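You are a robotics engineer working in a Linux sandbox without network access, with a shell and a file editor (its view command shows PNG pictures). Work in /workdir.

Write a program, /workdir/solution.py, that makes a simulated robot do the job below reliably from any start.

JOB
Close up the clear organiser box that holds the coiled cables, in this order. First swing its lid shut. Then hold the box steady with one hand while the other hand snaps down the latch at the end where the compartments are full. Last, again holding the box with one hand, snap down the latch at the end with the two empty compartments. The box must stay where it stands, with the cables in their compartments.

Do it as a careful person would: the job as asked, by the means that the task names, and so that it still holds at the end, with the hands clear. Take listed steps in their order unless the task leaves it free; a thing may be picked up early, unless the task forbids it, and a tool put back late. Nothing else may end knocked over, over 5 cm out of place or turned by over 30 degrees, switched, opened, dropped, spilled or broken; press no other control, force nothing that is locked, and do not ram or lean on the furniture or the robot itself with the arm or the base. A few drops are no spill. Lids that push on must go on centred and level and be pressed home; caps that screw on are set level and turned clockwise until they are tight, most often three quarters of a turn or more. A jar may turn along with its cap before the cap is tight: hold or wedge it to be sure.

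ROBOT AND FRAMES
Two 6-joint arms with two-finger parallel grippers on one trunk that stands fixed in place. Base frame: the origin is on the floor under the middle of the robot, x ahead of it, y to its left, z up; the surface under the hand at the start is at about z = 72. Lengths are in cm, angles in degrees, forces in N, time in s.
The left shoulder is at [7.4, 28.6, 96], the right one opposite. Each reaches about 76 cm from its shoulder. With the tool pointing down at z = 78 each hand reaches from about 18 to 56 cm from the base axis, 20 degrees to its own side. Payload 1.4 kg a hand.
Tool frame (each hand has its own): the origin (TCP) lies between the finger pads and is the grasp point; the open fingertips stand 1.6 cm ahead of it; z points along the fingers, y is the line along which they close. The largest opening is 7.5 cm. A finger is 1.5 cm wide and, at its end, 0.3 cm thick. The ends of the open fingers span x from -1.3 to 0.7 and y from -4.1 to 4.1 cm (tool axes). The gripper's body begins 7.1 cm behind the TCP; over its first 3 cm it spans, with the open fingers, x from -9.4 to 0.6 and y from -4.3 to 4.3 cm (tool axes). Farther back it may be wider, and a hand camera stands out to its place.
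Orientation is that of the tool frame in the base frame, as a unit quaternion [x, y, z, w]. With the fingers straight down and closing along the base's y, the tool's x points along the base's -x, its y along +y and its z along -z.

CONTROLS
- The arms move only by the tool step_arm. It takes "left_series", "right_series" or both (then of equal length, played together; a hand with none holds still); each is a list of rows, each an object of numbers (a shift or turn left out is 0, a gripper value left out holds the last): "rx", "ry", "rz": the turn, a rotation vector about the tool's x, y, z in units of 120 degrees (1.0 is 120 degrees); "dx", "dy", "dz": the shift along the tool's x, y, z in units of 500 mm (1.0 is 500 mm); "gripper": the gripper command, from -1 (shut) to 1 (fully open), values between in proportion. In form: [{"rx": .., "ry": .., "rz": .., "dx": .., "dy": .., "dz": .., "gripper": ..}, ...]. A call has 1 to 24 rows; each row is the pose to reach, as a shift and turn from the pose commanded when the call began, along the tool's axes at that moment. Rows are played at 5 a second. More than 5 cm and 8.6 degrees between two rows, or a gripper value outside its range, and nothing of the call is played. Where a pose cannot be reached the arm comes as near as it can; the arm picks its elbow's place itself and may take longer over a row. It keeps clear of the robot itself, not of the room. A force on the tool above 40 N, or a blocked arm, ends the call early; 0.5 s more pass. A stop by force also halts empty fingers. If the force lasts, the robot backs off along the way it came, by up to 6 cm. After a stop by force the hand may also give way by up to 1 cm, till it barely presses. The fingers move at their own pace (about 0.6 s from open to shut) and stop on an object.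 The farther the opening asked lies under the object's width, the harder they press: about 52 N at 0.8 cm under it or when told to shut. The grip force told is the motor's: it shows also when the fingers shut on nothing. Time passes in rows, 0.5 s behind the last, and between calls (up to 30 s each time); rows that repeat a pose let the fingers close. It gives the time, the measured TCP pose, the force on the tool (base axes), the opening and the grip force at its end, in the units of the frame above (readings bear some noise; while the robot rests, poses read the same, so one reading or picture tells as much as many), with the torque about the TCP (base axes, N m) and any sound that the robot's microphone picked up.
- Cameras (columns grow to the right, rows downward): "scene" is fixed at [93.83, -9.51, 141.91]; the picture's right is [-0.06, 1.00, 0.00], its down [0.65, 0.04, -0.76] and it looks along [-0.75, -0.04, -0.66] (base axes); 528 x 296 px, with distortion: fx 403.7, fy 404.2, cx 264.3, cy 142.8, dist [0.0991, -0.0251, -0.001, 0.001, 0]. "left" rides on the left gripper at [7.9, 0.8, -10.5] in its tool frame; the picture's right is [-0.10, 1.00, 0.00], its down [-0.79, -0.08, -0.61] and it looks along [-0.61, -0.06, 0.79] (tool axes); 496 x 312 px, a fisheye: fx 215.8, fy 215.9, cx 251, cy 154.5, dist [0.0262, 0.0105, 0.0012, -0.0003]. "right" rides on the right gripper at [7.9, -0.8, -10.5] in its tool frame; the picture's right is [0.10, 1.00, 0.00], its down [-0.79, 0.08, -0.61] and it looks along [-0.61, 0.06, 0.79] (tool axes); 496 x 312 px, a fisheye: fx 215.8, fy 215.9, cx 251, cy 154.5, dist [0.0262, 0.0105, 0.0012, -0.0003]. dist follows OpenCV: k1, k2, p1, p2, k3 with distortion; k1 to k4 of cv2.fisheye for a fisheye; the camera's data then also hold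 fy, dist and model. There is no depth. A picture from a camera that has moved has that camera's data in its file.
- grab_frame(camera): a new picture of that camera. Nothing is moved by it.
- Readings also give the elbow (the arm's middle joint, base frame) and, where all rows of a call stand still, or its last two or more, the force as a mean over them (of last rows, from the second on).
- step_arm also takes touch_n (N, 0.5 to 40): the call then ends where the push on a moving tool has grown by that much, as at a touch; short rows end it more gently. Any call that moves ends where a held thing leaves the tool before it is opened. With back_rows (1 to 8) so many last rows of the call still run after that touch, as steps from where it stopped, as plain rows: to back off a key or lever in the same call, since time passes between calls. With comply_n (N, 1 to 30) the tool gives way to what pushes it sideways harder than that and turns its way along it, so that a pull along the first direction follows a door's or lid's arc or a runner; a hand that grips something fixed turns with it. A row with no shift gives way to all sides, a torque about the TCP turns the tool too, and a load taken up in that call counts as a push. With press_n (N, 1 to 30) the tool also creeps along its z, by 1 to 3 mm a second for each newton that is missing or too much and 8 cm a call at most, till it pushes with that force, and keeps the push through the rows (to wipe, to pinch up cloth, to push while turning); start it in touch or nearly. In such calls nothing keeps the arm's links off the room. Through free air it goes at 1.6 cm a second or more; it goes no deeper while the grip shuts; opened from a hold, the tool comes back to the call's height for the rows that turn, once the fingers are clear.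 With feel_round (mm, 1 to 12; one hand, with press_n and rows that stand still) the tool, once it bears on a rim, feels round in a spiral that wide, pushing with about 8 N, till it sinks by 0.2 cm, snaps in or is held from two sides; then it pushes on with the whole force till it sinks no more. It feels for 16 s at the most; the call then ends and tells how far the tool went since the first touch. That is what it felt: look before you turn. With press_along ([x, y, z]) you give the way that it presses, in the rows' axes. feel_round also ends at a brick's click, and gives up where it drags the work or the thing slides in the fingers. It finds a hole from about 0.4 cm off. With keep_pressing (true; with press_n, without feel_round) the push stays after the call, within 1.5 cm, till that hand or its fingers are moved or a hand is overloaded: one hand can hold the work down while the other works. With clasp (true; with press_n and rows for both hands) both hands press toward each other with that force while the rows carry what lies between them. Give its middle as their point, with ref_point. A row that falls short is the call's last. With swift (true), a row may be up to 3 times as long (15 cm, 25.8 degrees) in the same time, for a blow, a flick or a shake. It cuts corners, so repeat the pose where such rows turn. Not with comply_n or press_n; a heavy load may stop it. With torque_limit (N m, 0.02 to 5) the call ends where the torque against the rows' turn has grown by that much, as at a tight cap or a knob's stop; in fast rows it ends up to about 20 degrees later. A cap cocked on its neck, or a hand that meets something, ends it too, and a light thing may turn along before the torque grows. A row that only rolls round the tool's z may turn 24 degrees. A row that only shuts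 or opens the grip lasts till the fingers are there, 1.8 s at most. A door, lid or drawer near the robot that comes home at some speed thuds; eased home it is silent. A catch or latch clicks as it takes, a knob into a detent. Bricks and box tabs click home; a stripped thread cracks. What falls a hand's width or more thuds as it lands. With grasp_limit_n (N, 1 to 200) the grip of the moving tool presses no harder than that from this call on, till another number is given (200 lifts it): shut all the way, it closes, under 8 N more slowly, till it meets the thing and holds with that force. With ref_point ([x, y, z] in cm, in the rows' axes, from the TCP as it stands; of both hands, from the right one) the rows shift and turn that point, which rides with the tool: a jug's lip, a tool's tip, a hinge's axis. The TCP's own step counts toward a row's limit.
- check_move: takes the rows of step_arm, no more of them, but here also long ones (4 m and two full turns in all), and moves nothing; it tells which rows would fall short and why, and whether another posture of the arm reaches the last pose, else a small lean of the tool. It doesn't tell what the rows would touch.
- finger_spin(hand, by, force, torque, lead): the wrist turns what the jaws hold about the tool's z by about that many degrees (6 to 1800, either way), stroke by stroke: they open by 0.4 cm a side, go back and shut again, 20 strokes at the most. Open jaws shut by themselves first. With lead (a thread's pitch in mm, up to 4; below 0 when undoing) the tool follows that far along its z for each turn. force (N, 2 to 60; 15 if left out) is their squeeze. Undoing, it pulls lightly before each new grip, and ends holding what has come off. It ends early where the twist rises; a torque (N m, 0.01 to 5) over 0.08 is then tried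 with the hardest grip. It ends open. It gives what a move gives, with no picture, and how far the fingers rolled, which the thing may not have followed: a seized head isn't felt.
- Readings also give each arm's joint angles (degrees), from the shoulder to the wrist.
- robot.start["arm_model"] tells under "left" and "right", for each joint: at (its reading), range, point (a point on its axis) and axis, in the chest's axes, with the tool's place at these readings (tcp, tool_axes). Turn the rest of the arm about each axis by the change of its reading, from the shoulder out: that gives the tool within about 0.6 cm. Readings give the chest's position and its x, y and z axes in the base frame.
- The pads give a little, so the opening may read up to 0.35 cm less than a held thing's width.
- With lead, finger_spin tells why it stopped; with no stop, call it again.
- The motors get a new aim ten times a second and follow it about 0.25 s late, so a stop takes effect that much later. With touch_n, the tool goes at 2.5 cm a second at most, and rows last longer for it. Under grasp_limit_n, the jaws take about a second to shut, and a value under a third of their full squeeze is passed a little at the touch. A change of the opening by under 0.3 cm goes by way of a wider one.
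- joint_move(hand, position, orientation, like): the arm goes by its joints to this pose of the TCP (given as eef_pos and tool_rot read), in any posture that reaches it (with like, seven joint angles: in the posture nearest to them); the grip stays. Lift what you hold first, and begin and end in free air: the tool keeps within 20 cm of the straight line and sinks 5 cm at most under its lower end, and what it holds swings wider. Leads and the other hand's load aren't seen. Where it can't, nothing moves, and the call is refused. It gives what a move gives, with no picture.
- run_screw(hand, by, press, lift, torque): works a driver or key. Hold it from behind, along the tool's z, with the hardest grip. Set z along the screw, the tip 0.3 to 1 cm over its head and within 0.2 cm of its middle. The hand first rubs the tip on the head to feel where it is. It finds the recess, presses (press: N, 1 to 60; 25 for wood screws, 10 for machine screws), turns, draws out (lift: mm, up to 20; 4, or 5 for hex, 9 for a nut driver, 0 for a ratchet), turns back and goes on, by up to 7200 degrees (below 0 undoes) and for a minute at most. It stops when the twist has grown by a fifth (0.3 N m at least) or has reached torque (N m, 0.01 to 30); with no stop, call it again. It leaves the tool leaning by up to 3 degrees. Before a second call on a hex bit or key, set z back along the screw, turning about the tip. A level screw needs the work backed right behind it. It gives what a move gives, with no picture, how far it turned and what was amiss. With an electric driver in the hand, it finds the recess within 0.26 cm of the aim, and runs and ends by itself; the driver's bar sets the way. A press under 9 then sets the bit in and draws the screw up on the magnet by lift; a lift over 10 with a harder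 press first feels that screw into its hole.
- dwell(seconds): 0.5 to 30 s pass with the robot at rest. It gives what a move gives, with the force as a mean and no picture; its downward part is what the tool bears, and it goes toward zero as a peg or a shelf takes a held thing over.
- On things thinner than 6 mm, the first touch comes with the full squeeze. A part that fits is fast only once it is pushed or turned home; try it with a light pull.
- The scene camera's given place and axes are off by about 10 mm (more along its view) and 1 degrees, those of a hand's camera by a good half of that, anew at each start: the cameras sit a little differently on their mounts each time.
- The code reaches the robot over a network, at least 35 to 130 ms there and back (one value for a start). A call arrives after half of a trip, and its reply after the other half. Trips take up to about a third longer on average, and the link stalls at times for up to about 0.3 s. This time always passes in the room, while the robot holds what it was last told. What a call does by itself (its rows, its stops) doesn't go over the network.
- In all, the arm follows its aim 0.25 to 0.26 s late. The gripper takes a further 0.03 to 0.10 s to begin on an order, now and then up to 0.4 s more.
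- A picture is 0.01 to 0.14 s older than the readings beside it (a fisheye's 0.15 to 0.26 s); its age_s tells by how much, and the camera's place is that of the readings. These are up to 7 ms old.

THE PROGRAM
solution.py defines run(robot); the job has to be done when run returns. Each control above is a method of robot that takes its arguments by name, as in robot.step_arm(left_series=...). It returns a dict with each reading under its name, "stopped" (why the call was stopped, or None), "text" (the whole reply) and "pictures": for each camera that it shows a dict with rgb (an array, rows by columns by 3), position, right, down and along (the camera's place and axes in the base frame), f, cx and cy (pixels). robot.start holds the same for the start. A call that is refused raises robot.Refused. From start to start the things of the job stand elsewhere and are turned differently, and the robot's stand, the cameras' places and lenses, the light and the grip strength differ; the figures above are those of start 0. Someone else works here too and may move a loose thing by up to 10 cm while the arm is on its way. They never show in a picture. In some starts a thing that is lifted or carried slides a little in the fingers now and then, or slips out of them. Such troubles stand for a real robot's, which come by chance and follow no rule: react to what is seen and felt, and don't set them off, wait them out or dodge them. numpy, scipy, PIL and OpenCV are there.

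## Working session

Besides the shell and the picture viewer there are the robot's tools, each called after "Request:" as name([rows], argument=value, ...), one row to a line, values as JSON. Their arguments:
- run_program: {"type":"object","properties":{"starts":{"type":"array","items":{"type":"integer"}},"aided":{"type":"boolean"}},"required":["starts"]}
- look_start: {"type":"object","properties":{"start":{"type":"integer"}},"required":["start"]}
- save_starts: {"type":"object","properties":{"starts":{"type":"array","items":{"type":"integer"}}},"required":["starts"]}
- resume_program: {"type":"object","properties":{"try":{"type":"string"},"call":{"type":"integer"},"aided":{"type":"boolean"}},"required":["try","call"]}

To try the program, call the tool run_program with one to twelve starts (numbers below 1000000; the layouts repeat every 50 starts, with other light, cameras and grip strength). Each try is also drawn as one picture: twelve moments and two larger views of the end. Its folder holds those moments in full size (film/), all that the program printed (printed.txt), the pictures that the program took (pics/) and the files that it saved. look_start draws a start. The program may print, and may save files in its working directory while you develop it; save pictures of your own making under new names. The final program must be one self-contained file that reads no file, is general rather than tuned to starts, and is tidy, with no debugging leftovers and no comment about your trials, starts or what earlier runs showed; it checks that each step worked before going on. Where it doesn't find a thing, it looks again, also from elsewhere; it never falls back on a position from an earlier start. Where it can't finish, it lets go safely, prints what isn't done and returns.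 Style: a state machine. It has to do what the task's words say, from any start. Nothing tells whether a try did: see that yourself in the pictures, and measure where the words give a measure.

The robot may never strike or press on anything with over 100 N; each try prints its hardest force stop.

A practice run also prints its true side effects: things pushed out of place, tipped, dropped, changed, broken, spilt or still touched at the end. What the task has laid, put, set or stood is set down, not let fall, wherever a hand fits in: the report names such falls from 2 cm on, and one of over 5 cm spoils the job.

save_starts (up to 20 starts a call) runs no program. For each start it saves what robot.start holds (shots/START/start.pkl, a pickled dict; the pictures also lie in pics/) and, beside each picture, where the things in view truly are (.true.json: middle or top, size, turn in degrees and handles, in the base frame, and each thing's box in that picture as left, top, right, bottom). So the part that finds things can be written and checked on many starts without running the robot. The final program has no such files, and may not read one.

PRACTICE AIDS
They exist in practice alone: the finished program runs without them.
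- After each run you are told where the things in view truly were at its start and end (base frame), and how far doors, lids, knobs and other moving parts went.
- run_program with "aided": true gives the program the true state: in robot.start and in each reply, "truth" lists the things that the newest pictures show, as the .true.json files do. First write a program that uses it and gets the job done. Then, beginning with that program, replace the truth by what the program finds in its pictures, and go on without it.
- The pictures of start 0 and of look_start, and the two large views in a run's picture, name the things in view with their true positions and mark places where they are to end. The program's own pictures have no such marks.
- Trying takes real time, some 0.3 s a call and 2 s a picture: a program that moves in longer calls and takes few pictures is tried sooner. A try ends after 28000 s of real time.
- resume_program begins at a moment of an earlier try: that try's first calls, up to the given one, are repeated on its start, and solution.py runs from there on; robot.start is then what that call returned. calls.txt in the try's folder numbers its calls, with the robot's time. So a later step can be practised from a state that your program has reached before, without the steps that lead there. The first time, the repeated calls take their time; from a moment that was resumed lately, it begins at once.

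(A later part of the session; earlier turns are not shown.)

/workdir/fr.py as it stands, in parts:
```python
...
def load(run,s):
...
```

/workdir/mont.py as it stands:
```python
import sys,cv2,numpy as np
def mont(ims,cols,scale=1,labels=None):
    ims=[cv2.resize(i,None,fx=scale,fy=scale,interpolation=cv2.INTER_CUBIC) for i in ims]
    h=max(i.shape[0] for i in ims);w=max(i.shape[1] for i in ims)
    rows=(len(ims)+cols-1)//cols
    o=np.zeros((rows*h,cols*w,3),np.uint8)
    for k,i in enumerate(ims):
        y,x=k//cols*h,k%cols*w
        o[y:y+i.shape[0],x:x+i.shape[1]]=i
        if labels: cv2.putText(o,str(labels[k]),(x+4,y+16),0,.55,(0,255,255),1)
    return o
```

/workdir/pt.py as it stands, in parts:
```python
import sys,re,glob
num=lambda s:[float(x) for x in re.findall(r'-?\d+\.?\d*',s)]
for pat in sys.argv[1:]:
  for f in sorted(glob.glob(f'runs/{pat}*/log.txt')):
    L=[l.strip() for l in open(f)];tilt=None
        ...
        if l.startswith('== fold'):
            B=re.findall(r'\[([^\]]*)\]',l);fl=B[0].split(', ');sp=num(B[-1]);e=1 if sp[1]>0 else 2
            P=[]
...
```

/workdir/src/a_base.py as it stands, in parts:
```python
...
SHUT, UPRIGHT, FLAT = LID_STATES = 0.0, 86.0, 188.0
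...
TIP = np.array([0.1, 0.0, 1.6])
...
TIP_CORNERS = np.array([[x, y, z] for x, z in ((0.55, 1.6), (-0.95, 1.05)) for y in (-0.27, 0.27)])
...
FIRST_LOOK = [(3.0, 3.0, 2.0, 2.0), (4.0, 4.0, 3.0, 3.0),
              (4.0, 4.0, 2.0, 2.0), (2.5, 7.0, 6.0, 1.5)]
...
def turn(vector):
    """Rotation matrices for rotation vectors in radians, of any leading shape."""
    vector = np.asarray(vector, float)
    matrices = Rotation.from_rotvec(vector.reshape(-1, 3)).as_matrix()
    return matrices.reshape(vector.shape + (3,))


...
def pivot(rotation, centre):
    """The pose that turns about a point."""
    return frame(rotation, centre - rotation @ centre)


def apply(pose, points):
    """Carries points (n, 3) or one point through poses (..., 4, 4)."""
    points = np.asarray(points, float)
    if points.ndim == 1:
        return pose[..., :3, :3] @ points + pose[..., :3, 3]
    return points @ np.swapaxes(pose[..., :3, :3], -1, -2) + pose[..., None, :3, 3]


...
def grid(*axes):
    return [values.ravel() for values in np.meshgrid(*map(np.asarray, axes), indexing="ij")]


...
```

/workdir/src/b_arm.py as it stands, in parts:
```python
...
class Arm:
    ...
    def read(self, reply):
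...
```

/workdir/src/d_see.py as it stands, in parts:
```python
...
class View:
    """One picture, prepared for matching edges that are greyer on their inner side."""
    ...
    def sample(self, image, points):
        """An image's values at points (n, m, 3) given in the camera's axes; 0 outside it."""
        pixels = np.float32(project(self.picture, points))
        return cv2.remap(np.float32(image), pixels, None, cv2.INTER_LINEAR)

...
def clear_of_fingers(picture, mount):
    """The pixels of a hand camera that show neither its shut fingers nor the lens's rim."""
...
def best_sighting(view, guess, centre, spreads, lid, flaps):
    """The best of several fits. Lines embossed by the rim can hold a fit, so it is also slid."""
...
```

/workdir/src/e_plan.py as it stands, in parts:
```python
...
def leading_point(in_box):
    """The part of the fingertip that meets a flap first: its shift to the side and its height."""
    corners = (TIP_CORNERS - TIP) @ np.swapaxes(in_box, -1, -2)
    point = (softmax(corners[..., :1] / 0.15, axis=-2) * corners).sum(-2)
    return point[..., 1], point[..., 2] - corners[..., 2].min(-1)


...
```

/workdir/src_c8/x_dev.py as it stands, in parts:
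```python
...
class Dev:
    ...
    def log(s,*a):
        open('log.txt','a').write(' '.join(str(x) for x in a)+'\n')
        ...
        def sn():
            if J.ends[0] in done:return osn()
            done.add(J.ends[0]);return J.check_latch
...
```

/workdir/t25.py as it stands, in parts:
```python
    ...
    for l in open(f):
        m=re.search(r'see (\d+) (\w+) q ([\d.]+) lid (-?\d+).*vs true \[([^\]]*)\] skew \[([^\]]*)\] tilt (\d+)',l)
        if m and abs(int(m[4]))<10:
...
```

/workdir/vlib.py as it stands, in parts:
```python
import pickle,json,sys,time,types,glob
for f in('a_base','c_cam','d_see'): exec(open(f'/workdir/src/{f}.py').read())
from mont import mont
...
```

View /workdir/v/a.png

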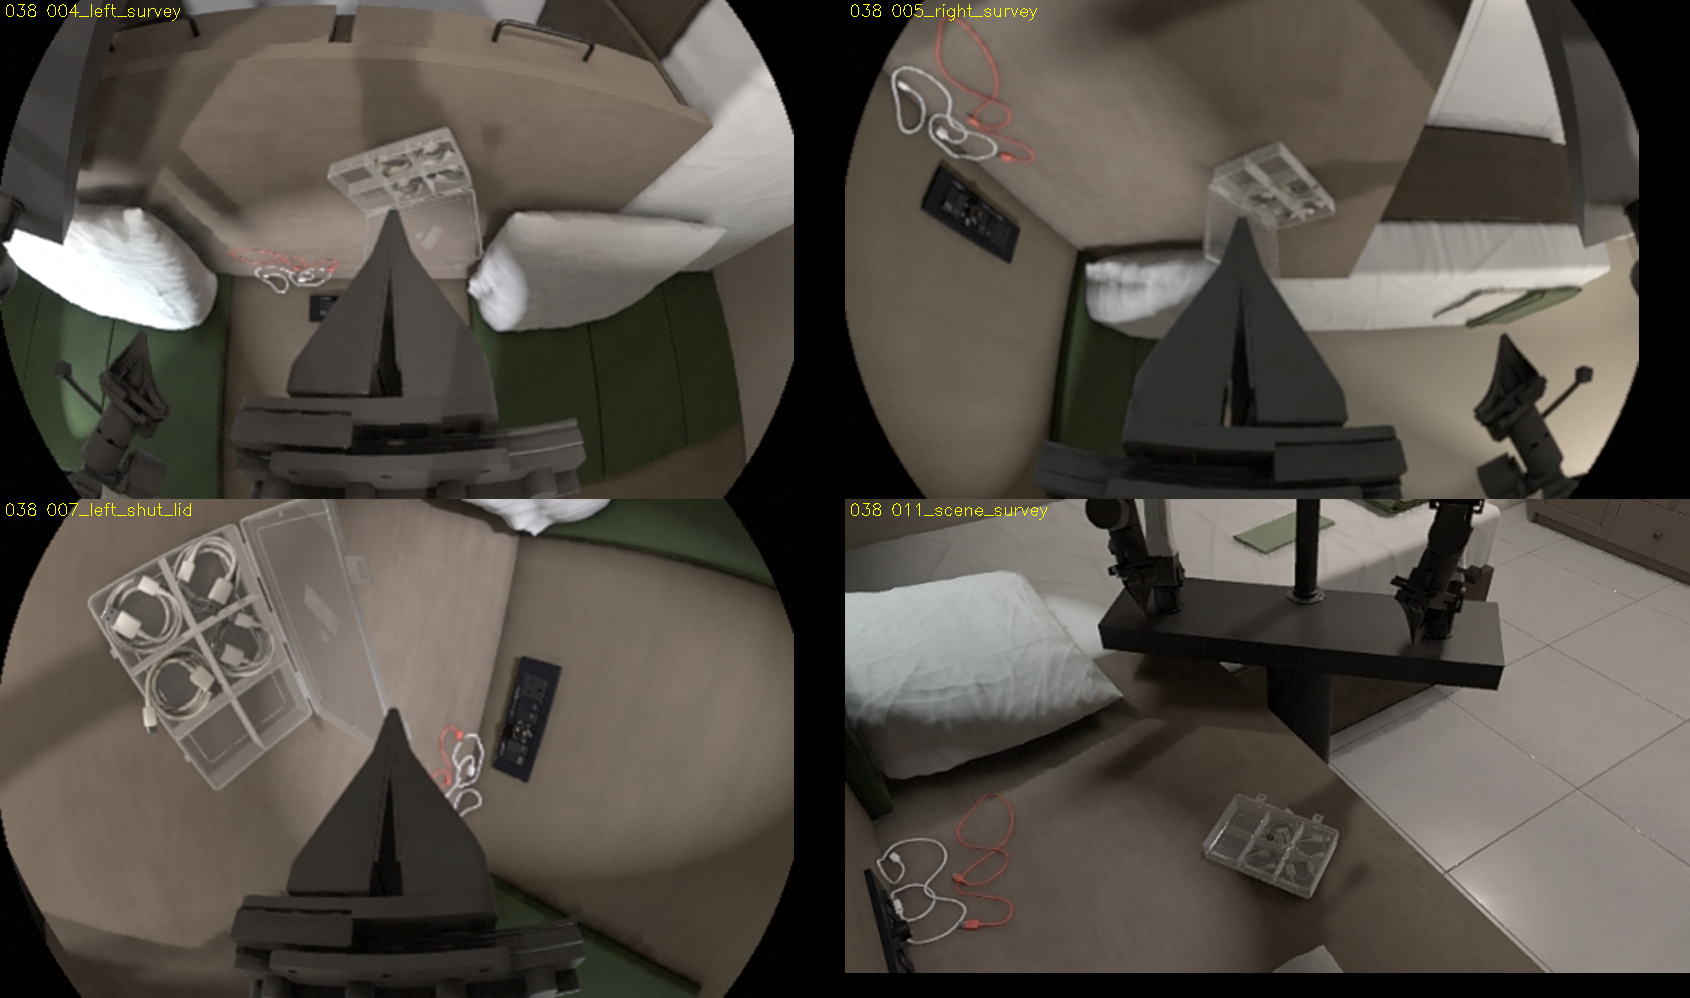

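```bash
cd /workdir && python pt.py 034 035 036 038 | cut -c1-135; python lg.py 038_start269 | tail -12 | cut -c1-250
```

```text
034/116 l t35 e86 fold 0.0 z0.97 | first z1.01 | last 0° u-7.49 dv+0.04 z1.01 F0.2,-0.2 | n 1 OK slide 0.0
034/116 l t35 e94 fold 16.0 z0.90 | first z1.00 | last 14° u-7.06 dv+0.54 z0.68 F5.2,-2.7 | n 7 OK slide 0.0
034/169 l t55 e92 fold 16.0 z0.91 | first z0.97 | last 16° u-7.50 dv+0.02 z0.97 F0.3,-0.3 | n 1 FAIL slide 0.0
034/169 l t45 e80 fold 16.0 z0.94 | first z0.93 | last 14° u-7.15 dv+0.31 z0.82 F3.1,-2.0 | n 5 OK slide 0.2
034/169 l t50 e82 fold 26.9 z0.98 | first z1.37 | last 13° u-6.95 dv+0.20 z1.38 F6.0,-4.1 | n 6 OK slide 0.0
034/53 l t35 e114 fold 16.0 z0.91 | first z0.93 | last 13° u-7.32 dv+0.09 z0.86 F2.9,-1.6 | n 4 OK slide 0.0
034/53 l t30 e110 fold 16.0 z0.98 | first z1.07 | last 13° u-7.10 dv+0.32 z0.88 F3.6,-2.2 | n 5 OK slide 0.0
034/57 l t30 e146 fold 88.0 z0.95 | first z0.95 | last 88° u-7.42 dv+0.02 z0.95 F0.2,-0.3 | n 1 FAIL slide 0.0
034/57 r t40 e113 fold 16.0 z0.77 | first z0.76 | last 14° u-7.18 dv-0.22 z0.73 F3.5,-1.8 | n 5 OK slide 0.1
034/65 r t30 e110 fold 16.0 z0.82 | first z0.92 | last 12° u-7.38 dv-0.36 z0.65 F4.9,-2.2 | n 7 OK slide 0.0
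034/65 r t30 e85 fold 0.0 z0.92 | first z1.00 | last 0° u-7.54 dv-0.08 z1.00 F0.2,-0.1 | n 1 OK slide 0.0
034/70 l t40 e94 fold None z1.08 | first z0.96 | last -1° u-6.85 dv+0.67 z0.75 F3.3,-1.5 | n 5 FAIL slide 0.0
034/70 l t30 e85 fold 16.0 z0.72 | first z1.20 | last 13° u-7.10 dv+0.05 z1.18 F3.7,-2.8 | n 5 OK slide 0.0
035/115 r t30 e108 fold 16.0 z0.72 | first z0.74 | last 13° u-7.60 dv-0.27 z0.59 F4.2,-2.6 | n 5 OK slide 0.0
035/115 r t30 e86 fold 88.0 z0.93 | first z1.37 | last 88° u-6.70 dv-0.49 z0.95 F4.5,-2.0 | n 6 FAIL slide 0.0
035/132 r t40 e67 fold 16.0 z0.85 | first z0.74 | last 16° u-6.14 dv-1.43 z-0.18 F7.7,-4.3 | n 10 FAIL slide 0.0
035/132 r t45 e83 fold 16.0 z0.96 | first z0.95 | last 15° u-6.89 dv-0.80 z0.62 F3.6,-1.8 | n 6 OK slide 0.1
035/132 r t45 e113 fold 16.0 z0.93 | first z0.92 | last 14° u-7.42 dv-0.04 z0.91 F4.7,-3.0 | n 5 OK slide 0.0
035/166 l t35 e87 fold 88.0 z0.74 | first z1.03 | last 88° u-6.79 dv+0.71 z0.83 F4.6,-2.5 | n 6 FAIL slide 0.0
035/166 l t40 e99 fold 16.0 z0.74 | first z1.15 | last 15° u-7.21 dv+0.09 z1.13 F4.3,-3.0 | n 5 OK slide 0.0
036/101 r t50 e66 fold 15.7 z1.92 | first z1.99 | last 15° u-7.22 dv-0.22 z1.94 F3.8,-2.5 | n 4 OK slide 0.0
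036/101 r t40 e92 fold 16.0 z1.40 | first z1.41 | last 15° u-7.26 dv-0.20 z1.41 F2.7,-1.0 | n 4 OK slide 0.0
036/182 r t50 e68 fold 16.0 z1.52 | first z1.42 | last 12° u-7.29 dv-0.30 z1.37 F3.0,-1.2 | n 4 OK slide 0.1
036/182 l t30 e141 fold 15.9 z1.54 | first z1.48 | last 15° u-7.46 dv+0.09 z1.49 F3.6,-2.2 | n 4 OK slide 0.0
036/219 l t50 e79 fold 16.0 z1.65 | first z1.69 | last 13° u-7.38 dv+0.27 z1.30 F5.4,-2.8 | n 6 OK slide 0.0
036/219 l t45 e76 fold 84.8 z1.72 | first z2.29 | last 80° u-6.20 dv+0.43 z1.81 F2.7,-1.9 | n 4 FAIL slide 0.0
036/219 l t55 e84 fold 16.0 z1.39 | first z2.10 | last 11° u-7.12 dv+0.10 z1.73 F6.6,-4.0 | n 4 OK slide 0.0
036/55 l t30 e134 fold 16.0 z1.54 | first z1.56 | last 14° u-7.26 dv+0.21 z1.55 F3.9,-1.8 | n 5 OK slide 0.1
036/55 r t40 e111 fold 16.0 z1.64 | first z1.52 | last 15° u-7.27 dv-0.37 z1.49 F4.0,-2.2 | n 5 OK slide 0.0
038/237 l t40 e101 fold 88.0 z2.01 | first z2.20 | last 88° u-7.39 dv+0.08 z2.20 F3.0,-2.6 | n 1 FAIL slide 0.0
038/237 l t35 e97 fold 16.0 z1.62 | first z1.66 | last 16° u-6.13 dv+0.50 z1.59 F5.7,-2.0 | n 8 FAIL slide 0.7
038/237 l t45 e101 fold 10.5 z1.92 | first z2.07 | last 10° u-6.05 dv+0.08 z2.00 F7.4,-5.5 | n 6 FAIL slide 1.0
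038/237 l t40 e77 fold 16.0 z1.71 | first z1.89 | last 16° u-6.17 dv+0.33 z1.51 F6.0,-2.8 | n 8 FAIL slide 0.6
038/251 r t50 e58 fold 15.9 z1.74 | first z1.43 | last 15° u-7.25 dv-0.36 z1.31 F3.1,-1.2 | n 4 OK slide 0.1
038/251 r t55 e108 fold 15.9 z1.69 | first z1.65 | last 14° u-7.21 dv-0.43 z1.22 F4.0,-1.5 | n 5 OK slide 0.0
038/266 l t40 e91 fold 16.0 z1.33 | first z1.45 | last 15° u-7.32 dv+0.18 z1.44 F2.9,-1.1 | n 4 OK slide 0.0
038/266 l t40 e101 fold 16.0 z1.70 | first z1.82 | last 11° u-7.17 dv+0.04 z1.76 F5.9,-4.6 | n 4 OK slide 0.1
038/269 l t50 e80 fold 15.3 z1.80 | first z1.98 | last 15° u-6.14 dv+0.02 z1.91 F9.1,-7.2 | n 7 FAIL slide 1.2
038/269 l t45 e67 fold 15.4 z1.82 | first z2.17 | last 14° u-6.71 dv+0.32 z1.99 F4.3,-2.5 | n 5 OK slide 0.7
038/269 l t45 e74 fold 16.0 z1.40 | first z1.79 | last 14° u-7.27 dv+0.21 z1.75 F3.9,-2.0 | n 3 OK slide 0.0
038/282 r t50 e66 fold 16.0 z1.75 | first z1.62 | last 15° u-7.20 dv-0.37 z1.40 F3.2,-1.8 | n 4 OK slide 0.0
038/282 r t50 e102 fold 15.9 z1.80 | first z1.82 | last 15° u-7.49 dv-0.02 z1.78 F3.5,-2.5 | n 3 OK slide 0.0
038/288 l t35 e110 fold None z1.22 | first z1.41 | last -1° u-6.88 dv+0.27 z1.37 F5.0,-3.2 | n 6 FAIL slide 0.1
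038/288 l t35 e63 fold 15.8 z1.57 | first z1.84 | last 11° u-7.20 dv+0.16 z1.69 F5.7,-3.2 | n 6 OK slide 0.0
  !! the right arm would have to stretch too far
  == survey 270.4 [0, 16.0, 99.6] d[2.07 -0.39] -2 p-6,-20,-18 [69.9 -5.01] -16.5 true [69.43 -4.77] -17.0 lid 0 full 1.52
  !! it found no way there; nothing moved
  == survey 271.4 [0, 16.0, 99.6] d[2.07 -0.39] -2 p-6,-20,-18 [69.9 -5.01] -16.5 true [69.43 -4.77] -17.0 lid 0 full 1.52
  == survey 284.4 [0, 16.0, 99.6] d[2.07 -0.39] -2 p-6,-20,-18 [67.87 -6.24] -16.9 true [69.43 -4.77] -17.0 lid 0 full 1.92
33l:0.42 felt[0. -0. -0.04] 34l:0.37 chg[-0.03, 0.09, 0.05] 35r:0.43 vs[1.0, 1.81, 4.73] > !! the right arm would have to stretch too far
  !! the right arm would have to stretch too far
  == survey 327.4 [0, 16.0, 99.6] d[2.07 -0.39] -2 p-6,-20,-18 [69.51 -5.47] -16.9 true [69.43 -4.77] -17.0 lid 0 full 1.92
  == survey 337.9 [0, 16.0, 99.6] d[2.07 -0.39] -2 p-6,-20,-18 [68.78 -5.91] -17.3 true [69.43 -4.77] -17.0 lid 0 full 2.23
39l:0.41 felt[0. 0. -0.38] 40l:0.41 chg[0.24, 0.26, 0.06] 41r:0.42 fold[0, 15.4, 99.6][-7.57 5.46 1.82] click 42r:0.40 > BULGE 0.25 cam [-6.4 -8.94 13.68] [0, 0, 99.6] d[2.63 -0.98] -7 p-16,-39,-31
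43l:0.41 felt[0. -0. -0.27] 44l:0.40 chg[0.03, -0.43, 0.13] 45r:0.37 click fold[0, 0, 16.0][-7.73 -5.63 1.4 ] click 46r:0.40 > BULGE 0.35 cam [-6.49 -10.1 17.29] [0, 0, 0] d[2.8 -0.83] -7 p-19,-39,-31
  END 493.1 [0, 0, 0] d[2.8 -0.83] -7 p-19,-39,-31
```

```bash
cd /workdir && cat > lh.py <<'E'
from vlib import *
import re,glob
for f in('b_arm','e_plan'): exec(open(f'src/{f}.py').read())
num=lambda s:[float(x) for x in re.findall(r'-?\d+\.?\d*',s)]
rows=[]
for pat in sys.argv[1:]:
  for f in sorted(glob.glob(f'runs/{pat}*/log.txt')):
    L=[l.strip() for l in open(f)]
    for i,l in enumerate(L):
        if l.startswith('see') and L[i-1].startswith('FELT'):
            n=int(l.split()[1]);sn=pickle.load(open(glob.glob(f[:-7]+f'snap_{n:03d}_*')[0],'rb'));side=sn['cam']
            skew=turn(np.radians(num(re.search(r'skew \[([^\]]*)',l)[1])))
            R=(skew@sn['box'][side][:3,:3]).T@sn['pose'][side][:3,:3]
            lead=leading_point(R)[1];low=((TIP_CORNERS-TIP)@R.T)[:,2].min();tilt=l.split('tilt ')[1];felt=num(L[i-1])[2];ef=re.search(r' e(\d+)',L[i-1])[1]
        if l.startswith('== fold'):
            P=[];ok=False
            for m in L[i+1:]:
                if m.startswith(('==','!!')):break
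                if 'click' in m and P: ok=True;break
                if m.startswith('press') and 'hold' in m:
                    B=re.findall(r'\[([^\]]*)\]',m);P.append((num(B[2]),num(B[3])))
            if not P or '0.0' in re.findall(r'\[([^\]]*)\]',l)[0].split(', ')[1 if P[0][0][1]>0 else 2][:4]:continue
            if not ok:P=P[:-1] or P
            b=P[-1];off=3.75 if pat>='036' else 3.25
            ze=b[0][2]-off+3.25+lead
            rows.append((ze,f"{f[5:-8].replace('_start','/')} {side[0]} t{tilt} ef{ef} lead {lead:.2f} low {low:.2f} z {b[0][2]-off+3.75:.2f} eff {ze:.2f} F {b[1][0]:.1f} n{len(P)} {'' if ok else 'FAIL'}"))
for r in sorted(rows):print(r[1])
E
export OMP_NUM_THREADS=1; python lh.py 034 035 036 037 038 | grep -v /237
```

```text
035/132 r t40 e67 ef61 lead 0.25 low -0.10 z 0.32 eff 0.07 F 7.7 n10 FAIL
035/115 r t30 e108 ef96 lead 0.21 low 0.02 z 1.09 eff 0.80 F 4.2 n4 
034/65 r t30 e110 ef102 lead 0.20 low 0.00 z 1.15 eff 0.85 F 4.9 n6 
035/132 r t45 e83 ef74 lead 0.34 low -0.33 z 1.12 eff 0.96 F 3.6 n5 
034/116 l t35 e94 ef80 lead 0.30 low -0.05 z 1.18 eff 0.98 F 5.2 n6 
034/57 r t40 e113 ef112 lead 0.31 low -0.16 z 1.23 eff 1.04 F 3.5 n4 
038/251 r t55 e108 ef105 lead 0.37 low -0.29 z 1.22 eff 1.09 F 4.0 n4 
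034/70 l t40 e94 ef80 lead 0.30 low -0.03 z 1.31 eff 1.11 F 3.9 n4 
036/219 l t50 e79 ef62 lead 0.31 low -0.35 z 1.30 eff 1.11 F 5.4 n5 
038/288 l t35 e110 ef101 lead 0.27 low -0.00 z 1.37 eff 1.14 F 5.0 n6 FAIL
038/251 r t50 e58 ef51 lead 0.33 low -0.33 z 1.31 eff 1.14 F 3.1 n3 
035/166 l t35 e87 ef73 lead 0.31 low -0.02 z 1.33 eff 1.14 F 4.6 n6 FAIL
034/53 l t30 e110 ef101 lead 0.27 low -0.02 z 1.38 eff 1.15 F 3.6 n4 
034/53 l t35 e114 ef103 lead 0.29 low -0.01 z 1.36 eff 1.15 F 2.9 n3 
037/271 l t25 e100 ef87 lead 0.23 low 0.01 z 1.45 eff 1.18 F 3.9 n4 
036/101 r t40 e92 ef87 lead 0.27 low -0.28 z 1.41 eff 1.18 F 2.7 n3 
037/256 l t25 e126 ef117 lead 0.23 low 0.01 z 1.46 eff 1.19 F 4.2 n4 
037/260 l t40 e117 ef108 lead 0.28 low -0.03 z 1.41 eff 1.19 F 4.0 n4 
035/115 r t30 e86 ef72 lead 0.25 low 0.02 z 1.45 eff 1.20 F 4.5 n6 FAIL
036/182 r t50 e68 ef57 lead 0.35 low -0.34 z 1.37 eff 1.22 F 3.0 n3 
036/182 l t30 e141 ef133 lead 0.23 low 0.00 z 1.49 eff 1.22 F 3.6 n3 
034/169 l t45 e80 ef65 lead 0.40 low -0.09 z 1.32 eff 1.22 F 3.1 n4 
035/132 r t45 e113 ef107 lead 0.32 low -0.09 z 1.41 eff 1.23 F 4.7 n4 
038/266 l t40 e91 ef80 lead 0.29 low -0.04 z 1.44 eff 1.23 F 2.9 n3 
037/268 l t40 e109 ef98 lead 0.28 low -0.04 z 1.46 eff 1.24 F 3.8 n4 
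038/282 r t50 e66 ef61 lead 0.35 low -0.34 z 1.40 eff 1.25 F 3.2 n3 
037/256 l t30 e125 ef117 lead 0.28 low -0.00 z 1.47 eff 1.25 F 5.9 n6 FAIL
037/253 l t40 e119 ef109 lead 0.29 low -0.06 z 1.48 eff 1.27 F 3.5 n3 
036/55 r t40 e111 ef104 lead 0.29 low -0.31 z 1.49 eff 1.28 F 4.0 n4 
034/57 l t30 e146 ef137 lead 0.33 low -0.04 z 1.45 eff 1.28 F 0.2 n1 FAIL
037/252 l t35 e102 ef92 lead 0.31 low -0.03 z 1.47 eff 1.28 F 4.3 n4 
037/271 l t30 e104 ef93 lead 0.27 low -0.00 z 1.53 eff 1.30 F 4.5 n4 
037/275 l t35 e98 ef86 lead 0.31 low -0.02 z 1.49 eff 1.30 F 3.8 n3 
037/273 l t30 e105 ef94 lead 0.31 low -0.04 z 1.49 eff 1.30 F 3.1 n3 
036/55 l t30 e134 ef126 lead 0.26 low 0.01 z 1.55 eff 1.31 F 3.9 n4 
037/261 l t30 e124 ef115 lead 0.26 low 0.02 z 1.55 eff 1.31 F 2.5 n2 
034/169 l t55 e92 ef79 lead 0.36 low -0.32 z 1.47 eff 1.33 F 0.3 n1 FAIL
037/277 l t30 e116 ef106 lead 0.33 low -0.02 z 1.51 eff 1.34 F 3.7 n3 
037/280 l t35 e100 ef90 lead 0.31 low -0.01 z 1.56 eff 1.37 F 3.6 n3 
037/261 l t30 e128 ef119 lead 0.34 low -0.05 z 1.56 eff 1.40 F 6.3 n5 
037/253 l t30 e111 ef101 lead 0.25 low -0.01 z 1.69 eff 1.44 F 3.2 n3 
038/288 l t35 e63 ef50 lead 0.27 low -0.01 z 1.69 eff 1.46 F 5.7 n5 
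035/166 l t40 e99 ef91 lead 0.34 low -0.08 z 1.63 eff 1.47 F 4.3 n4 
037/277 l t35 e80 ef70 lead 0.29 low -0.03 z 1.69 eff 1.48 F 3.3 n3 
034/70 l t30 e85 ef72 lead 0.32 low -0.17 z 1.68 eff 1.50 F 3.7 n4 
037/273 l t35 e112 ef102 lead 0.28 low -0.04 z 1.73 eff 1.51 F 2.1 n2 
037/268 l t40 e68 ef57 lead 0.39 low -0.11 z 1.66 eff 1.55 F 3.8 n4 
038/269 l t45 e74 ef58 lead 0.33 low -0.10 z 1.75 eff 1.58 F 3.9 n2 
037/280 l t40 e114 ef106 lead 0.33 low -0.12 z 1.76 eff 1.59 F 3.2 n2 
038/266 l t40 e101 ef92 lead 0.33 low -0.10 z 1.76 eff 1.59 F 5.9 n3 
037/264 r t30 e118 ef109 lead 0.24 low -0.05 z 1.87 eff 1.61 F 4.1 n2 
038/282 r t50 e102 ef100 lead 0.37 low -0.27 z 1.78 eff 1.65 F 3.5 n2 
037/260 l t30 e99 ef88 lead 0.54 low -0.15 z 1.65 eff 1.69 F 3.8 n3 
036/219 l t55 e84 ef72 lead 0.47 low -0.29 z 1.73 eff 1.70 F 6.6 n3 
038/269 l t50 e80 ef63 lead 0.31 low -0.35 z 1.91 eff 1.72 F 9.1 n7 FAIL
036/219 l t45 e76 ef50 lead 0.41 low -0.10 z 1.81 eff 1.72 F 2.7 n4 FAIL
036/101 r t50 e66 ef47 lead 0.29 low -0.37 z 1.94 eff 1.73 F 3.8 n3 
034/169 l t50 e82 ef67 lead 0.46 low -0.28 z 1.88 eff 1.84 F 6.0 n5 
037/252 l t40 e115 ef107 lead 0.33 low -0.11 z 2.03 eff 1.86 F 2.5 n2 
037/275 l t35 e94 ef82 lead 0.40 low -0.09 z 1.97 eff 1.87 F 2.3 n1 
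038/269 l t45 e67 ef48 lead 0.38 low -0.08 z 1.99 eff 1.87 F 4.3 n4 
```

```bash
cd /workdir && cat vlib.py | head -30; cat > rim1.py <<'E'
from vlib import *
import glob,multiprocessing as mp
def one(f):
    sn=pickle.load(open(f,'rb'));side=sn['cam']
    if 'skew' not in sn or sn['box'][side] is None:return None
    lid=sn['truth'].get('organiser box lid',{}).get('now',0)
    if lid<70:return None
    pose,mount=sn['pose'][side],sn['mount'][side];tip=apply(pose,TIP)
    v=View(sn['pic'],pose@mount,clear_of_fingers(sn['pic'],mount))
    S=best_sighting(v,pivot(sn['skew'][side],tip)@sn['box'][side],tip,FIRST_LOOK,UPRIGHT,{1:88.,-1:88.})
    return f,S.seen,S.quality
if __name__=='__main__':
    fs=sorted(glob.glob('runs/0[23]*/snap_*_shut_lid.pkl'));print(len(fs))
    with mp.Pool(2) as p:R=[r for r in p.map(one,fs) if r]
    pickle.dump(R,open('rim.pkl','wb'));print(len(R))
E
export OMP_NUM_THREADS=1 OPENBLAS_NUM_THREADS=1; time python rim1.py
```

```text
import pickle,json,sys,time,types,glob
for f in('a_base','c_cam','d_see'): exec(open(f'/workdir/src/{f}.py').read())
from mont import mont
np.set_printoptions(precision=2,suppress=True,linewidth=200)
def truebox(s):
    T={}
    for c in ['scene','left','right']:
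        for t in json.load(open(f'shots/{s}/pics/000_{c}.true.json'))['things']: T.setdefault(t['name'],t)
    return tbox(T),T['organiser box lid']['now']
def tbox(T):
    b=T['clear organiser box'];return frame(about('z',b['yaw']+90.),[*b['centre'][:2],72])@frame(position=[.24,0,0])
def draw(view,parts,scale=3,crop=True,half=None):
    im=view.picture['rgb'][:,:,::-1].astype(float);pts=np.concatenate([project(view.picture,apply(p,e.points)) for e,p in parts])
    c=np.clip((pts.min(0)+pts.max(0))/2,0,[495,311]).astype(int);h=half or 80
    im=cv2.copyMakeBorder(im,h,h,h,h,0)[c[1]:c[1]+2*h,c[0]:c[0]+2*h]
    im=(255*np.clip(im/np.percentile(im,99.5),0,1)**.9).astype(np.uint8);im=cv2.resize(im,None,fx=scale,fy=scale,interpolation=cv2.INTER_CUBIC)
    for k,(e,p) in enumerate(parts):
        for q in project(view.picture,apply(p,e.points)):
            cv2.circle(im,tuple(np.round(((q-c+h+.5)*scale-.5)*4).astype(int).tolist()),4,[(0,0,255),(0,200,0),(255,0,0),(255,0,255)][k%4],-1,cv2.LINE_AA,2)
    return im
def snaps(pat):
    for f in sorted(glob.glob(pat)):
        d=pickle.load(open(f,'rb'))
        if 'pose' in d: d['name']=f.split('/')[1][-7:]+f.split('snap')[1][:-4];yield d
def ang(d,k):return d['truth'].get(k,{}).get('now',88.)
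def mounts(run):
    M={}
    for d in snaps(run+'/snap_*open.pkl'):
        m=find_mount([d['pic']],np.linalg.inv(d['pose'][d['cam']])@camera_pose(d['pic']),7.5);M[d['cam']]=m,clear_of_fingers(d['pic'],m)
    return M
76
76
real	2m30.087s
user	4m35.854s
sys	0m3.986s
```

```bash
cd /workdir && cat > rim2.py <<'E'
from vlib import *
from scipy.ndimage import minimum_filter1d
R=pickle.load(open('rim.pkl','rb'));out=[];ims=[]
for f,seen,q in R:
    sn=pickle.load(open(f,'rb'));v=View(sn['pic'],free=clear_of_fingers(sn['pic'],sn['mount'][sn['cam']]))
    x,y=np.arange(-9,-5,.1),np.arange(-11,11,.1)
    P=apply(seen,np.transpose(grid(x,y,[3.2]))).reshape(len(x),len(y),3)
    b=v.sample(v.brightness,P);fr=v.sample(v.free,P)
    o=[]
    for u in(-6.8,-6.9,-7.0,-7.1):
        k=np.abs(x-u).argmin();row=b[k];row=row-median_filter(row,61,mode='nearest');row=minimum_filter1d(row*(fr[k]>.99),7)[20:-20]
        o.append((row.max(),y[20:-20][row.argmax()]))
    cam=np.linalg.inv(seen)[:3,3]
    out.append((o[1][0],f[5:-13],q,cam,o,b))
out.sort(key=lambda r:-r[0])
for r in out[:14]:print(r[1],'%.2f'%r[2],r[3],' '.join('%.2f@%.1f'%a for a in r[4]))
for r in out[:12]:
    b=np.exp(r[5]);ims.append(cv2.cvtColor(np.uint8(255*np.clip(b/b.max(),0,1)),8))
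cv2.imwrite('v/a.png',mont(ims,2,3,[r[1] for r in out[:12]]))
print(np.array([r[3] for r in out]).min(0),np.array([r[3] for r in out]).max(0))
E
python rim2.py; ls -d runs/*start*37 runs/*start*87
```

```text
030_start37/snap_007_left 0.57 [-3.11 11.82 30.72] 0.80@0.7 0.84@0.7 0.87@0.7 0.91@0.7
038_start237/snap_007_left 0.64 [-6.48 10.1  30.85] 0.73@-0.0 0.76@-0.1 0.80@-0.1 0.84@0.4
038_start237/snap_008_left 0.60 [-6.4   8.41 30.25] 0.61@0.3 0.65@0.7 0.69@0.7 0.74@0.7
034_start57/snap_007_right 0.45 [  6.48 -10.15  32.67] 0.25@3.8 0.24@3.7 0.20@3.5 0.19@3.4
020_start19/snap_007_right 0.29 [  6.45 -22.27  31.58] 0.16@5.5 0.17@5.6 0.15@5.7 0.14@5.6
038_start269/snap_007_right 0.50 [ -2.04 -13.16  28.33] 0.11@-5.9 0.11@-5.9 0.12@-6.0 0.14@-6.0
034_start116/snap_008_left 0.63 [-6.4  10.15 30.2 ] 0.11@5.8 0.09@2.3 0.08@2.3 0.09@2.3
024_start19/snap_008_right 0.38 [ -2.54 -18.67  30.79] 0.10@-6.9 0.09@-7.0 0.09@-6.9 0.09@-6.9
026_start17/snap_007_right 0.44 [  3.27 -11.78  32.05] 0.08@-5.6 0.08@-5.5 0.07@-5.5 0.07@-5.5
024_start17/snap_007_right 0.43 [  3.5  -11.62  31.75] 0.07@-5.8 0.08@-5.5 0.07@-5.5 0.07@-5.8
030_start69/snap_007_right 0.48 [ -2.21 -12.97  28.1 ] 0.08@-5.7 0.08@-5.7 0.09@-5.8 0.10@-5.9
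027_start66/snap_007_left 0.55 [-3.56 11.57 29.93] 0.09@-4.8 0.07@2.5 0.08@2.6 0.06@2.6
034_start169/snap_008_right 0.35 [ -1.73 -19.16  31.73] 0.07@-6.8 0.07@-7.0 0.07@-6.9 0.07@-7.0
020_start19/snap_015_right 0.18 [  6.47 -21.43  29.69] 0.09@-4.7 0.07@-4.3 0.09@-0.8 0.06@-0.6
[ -6.5  -26.12  22.26] [16.99 14.61 35.06]
runs/030_start37
runs/038_start237ls: cannot access 'runs/*start*87': No such file or directory
```

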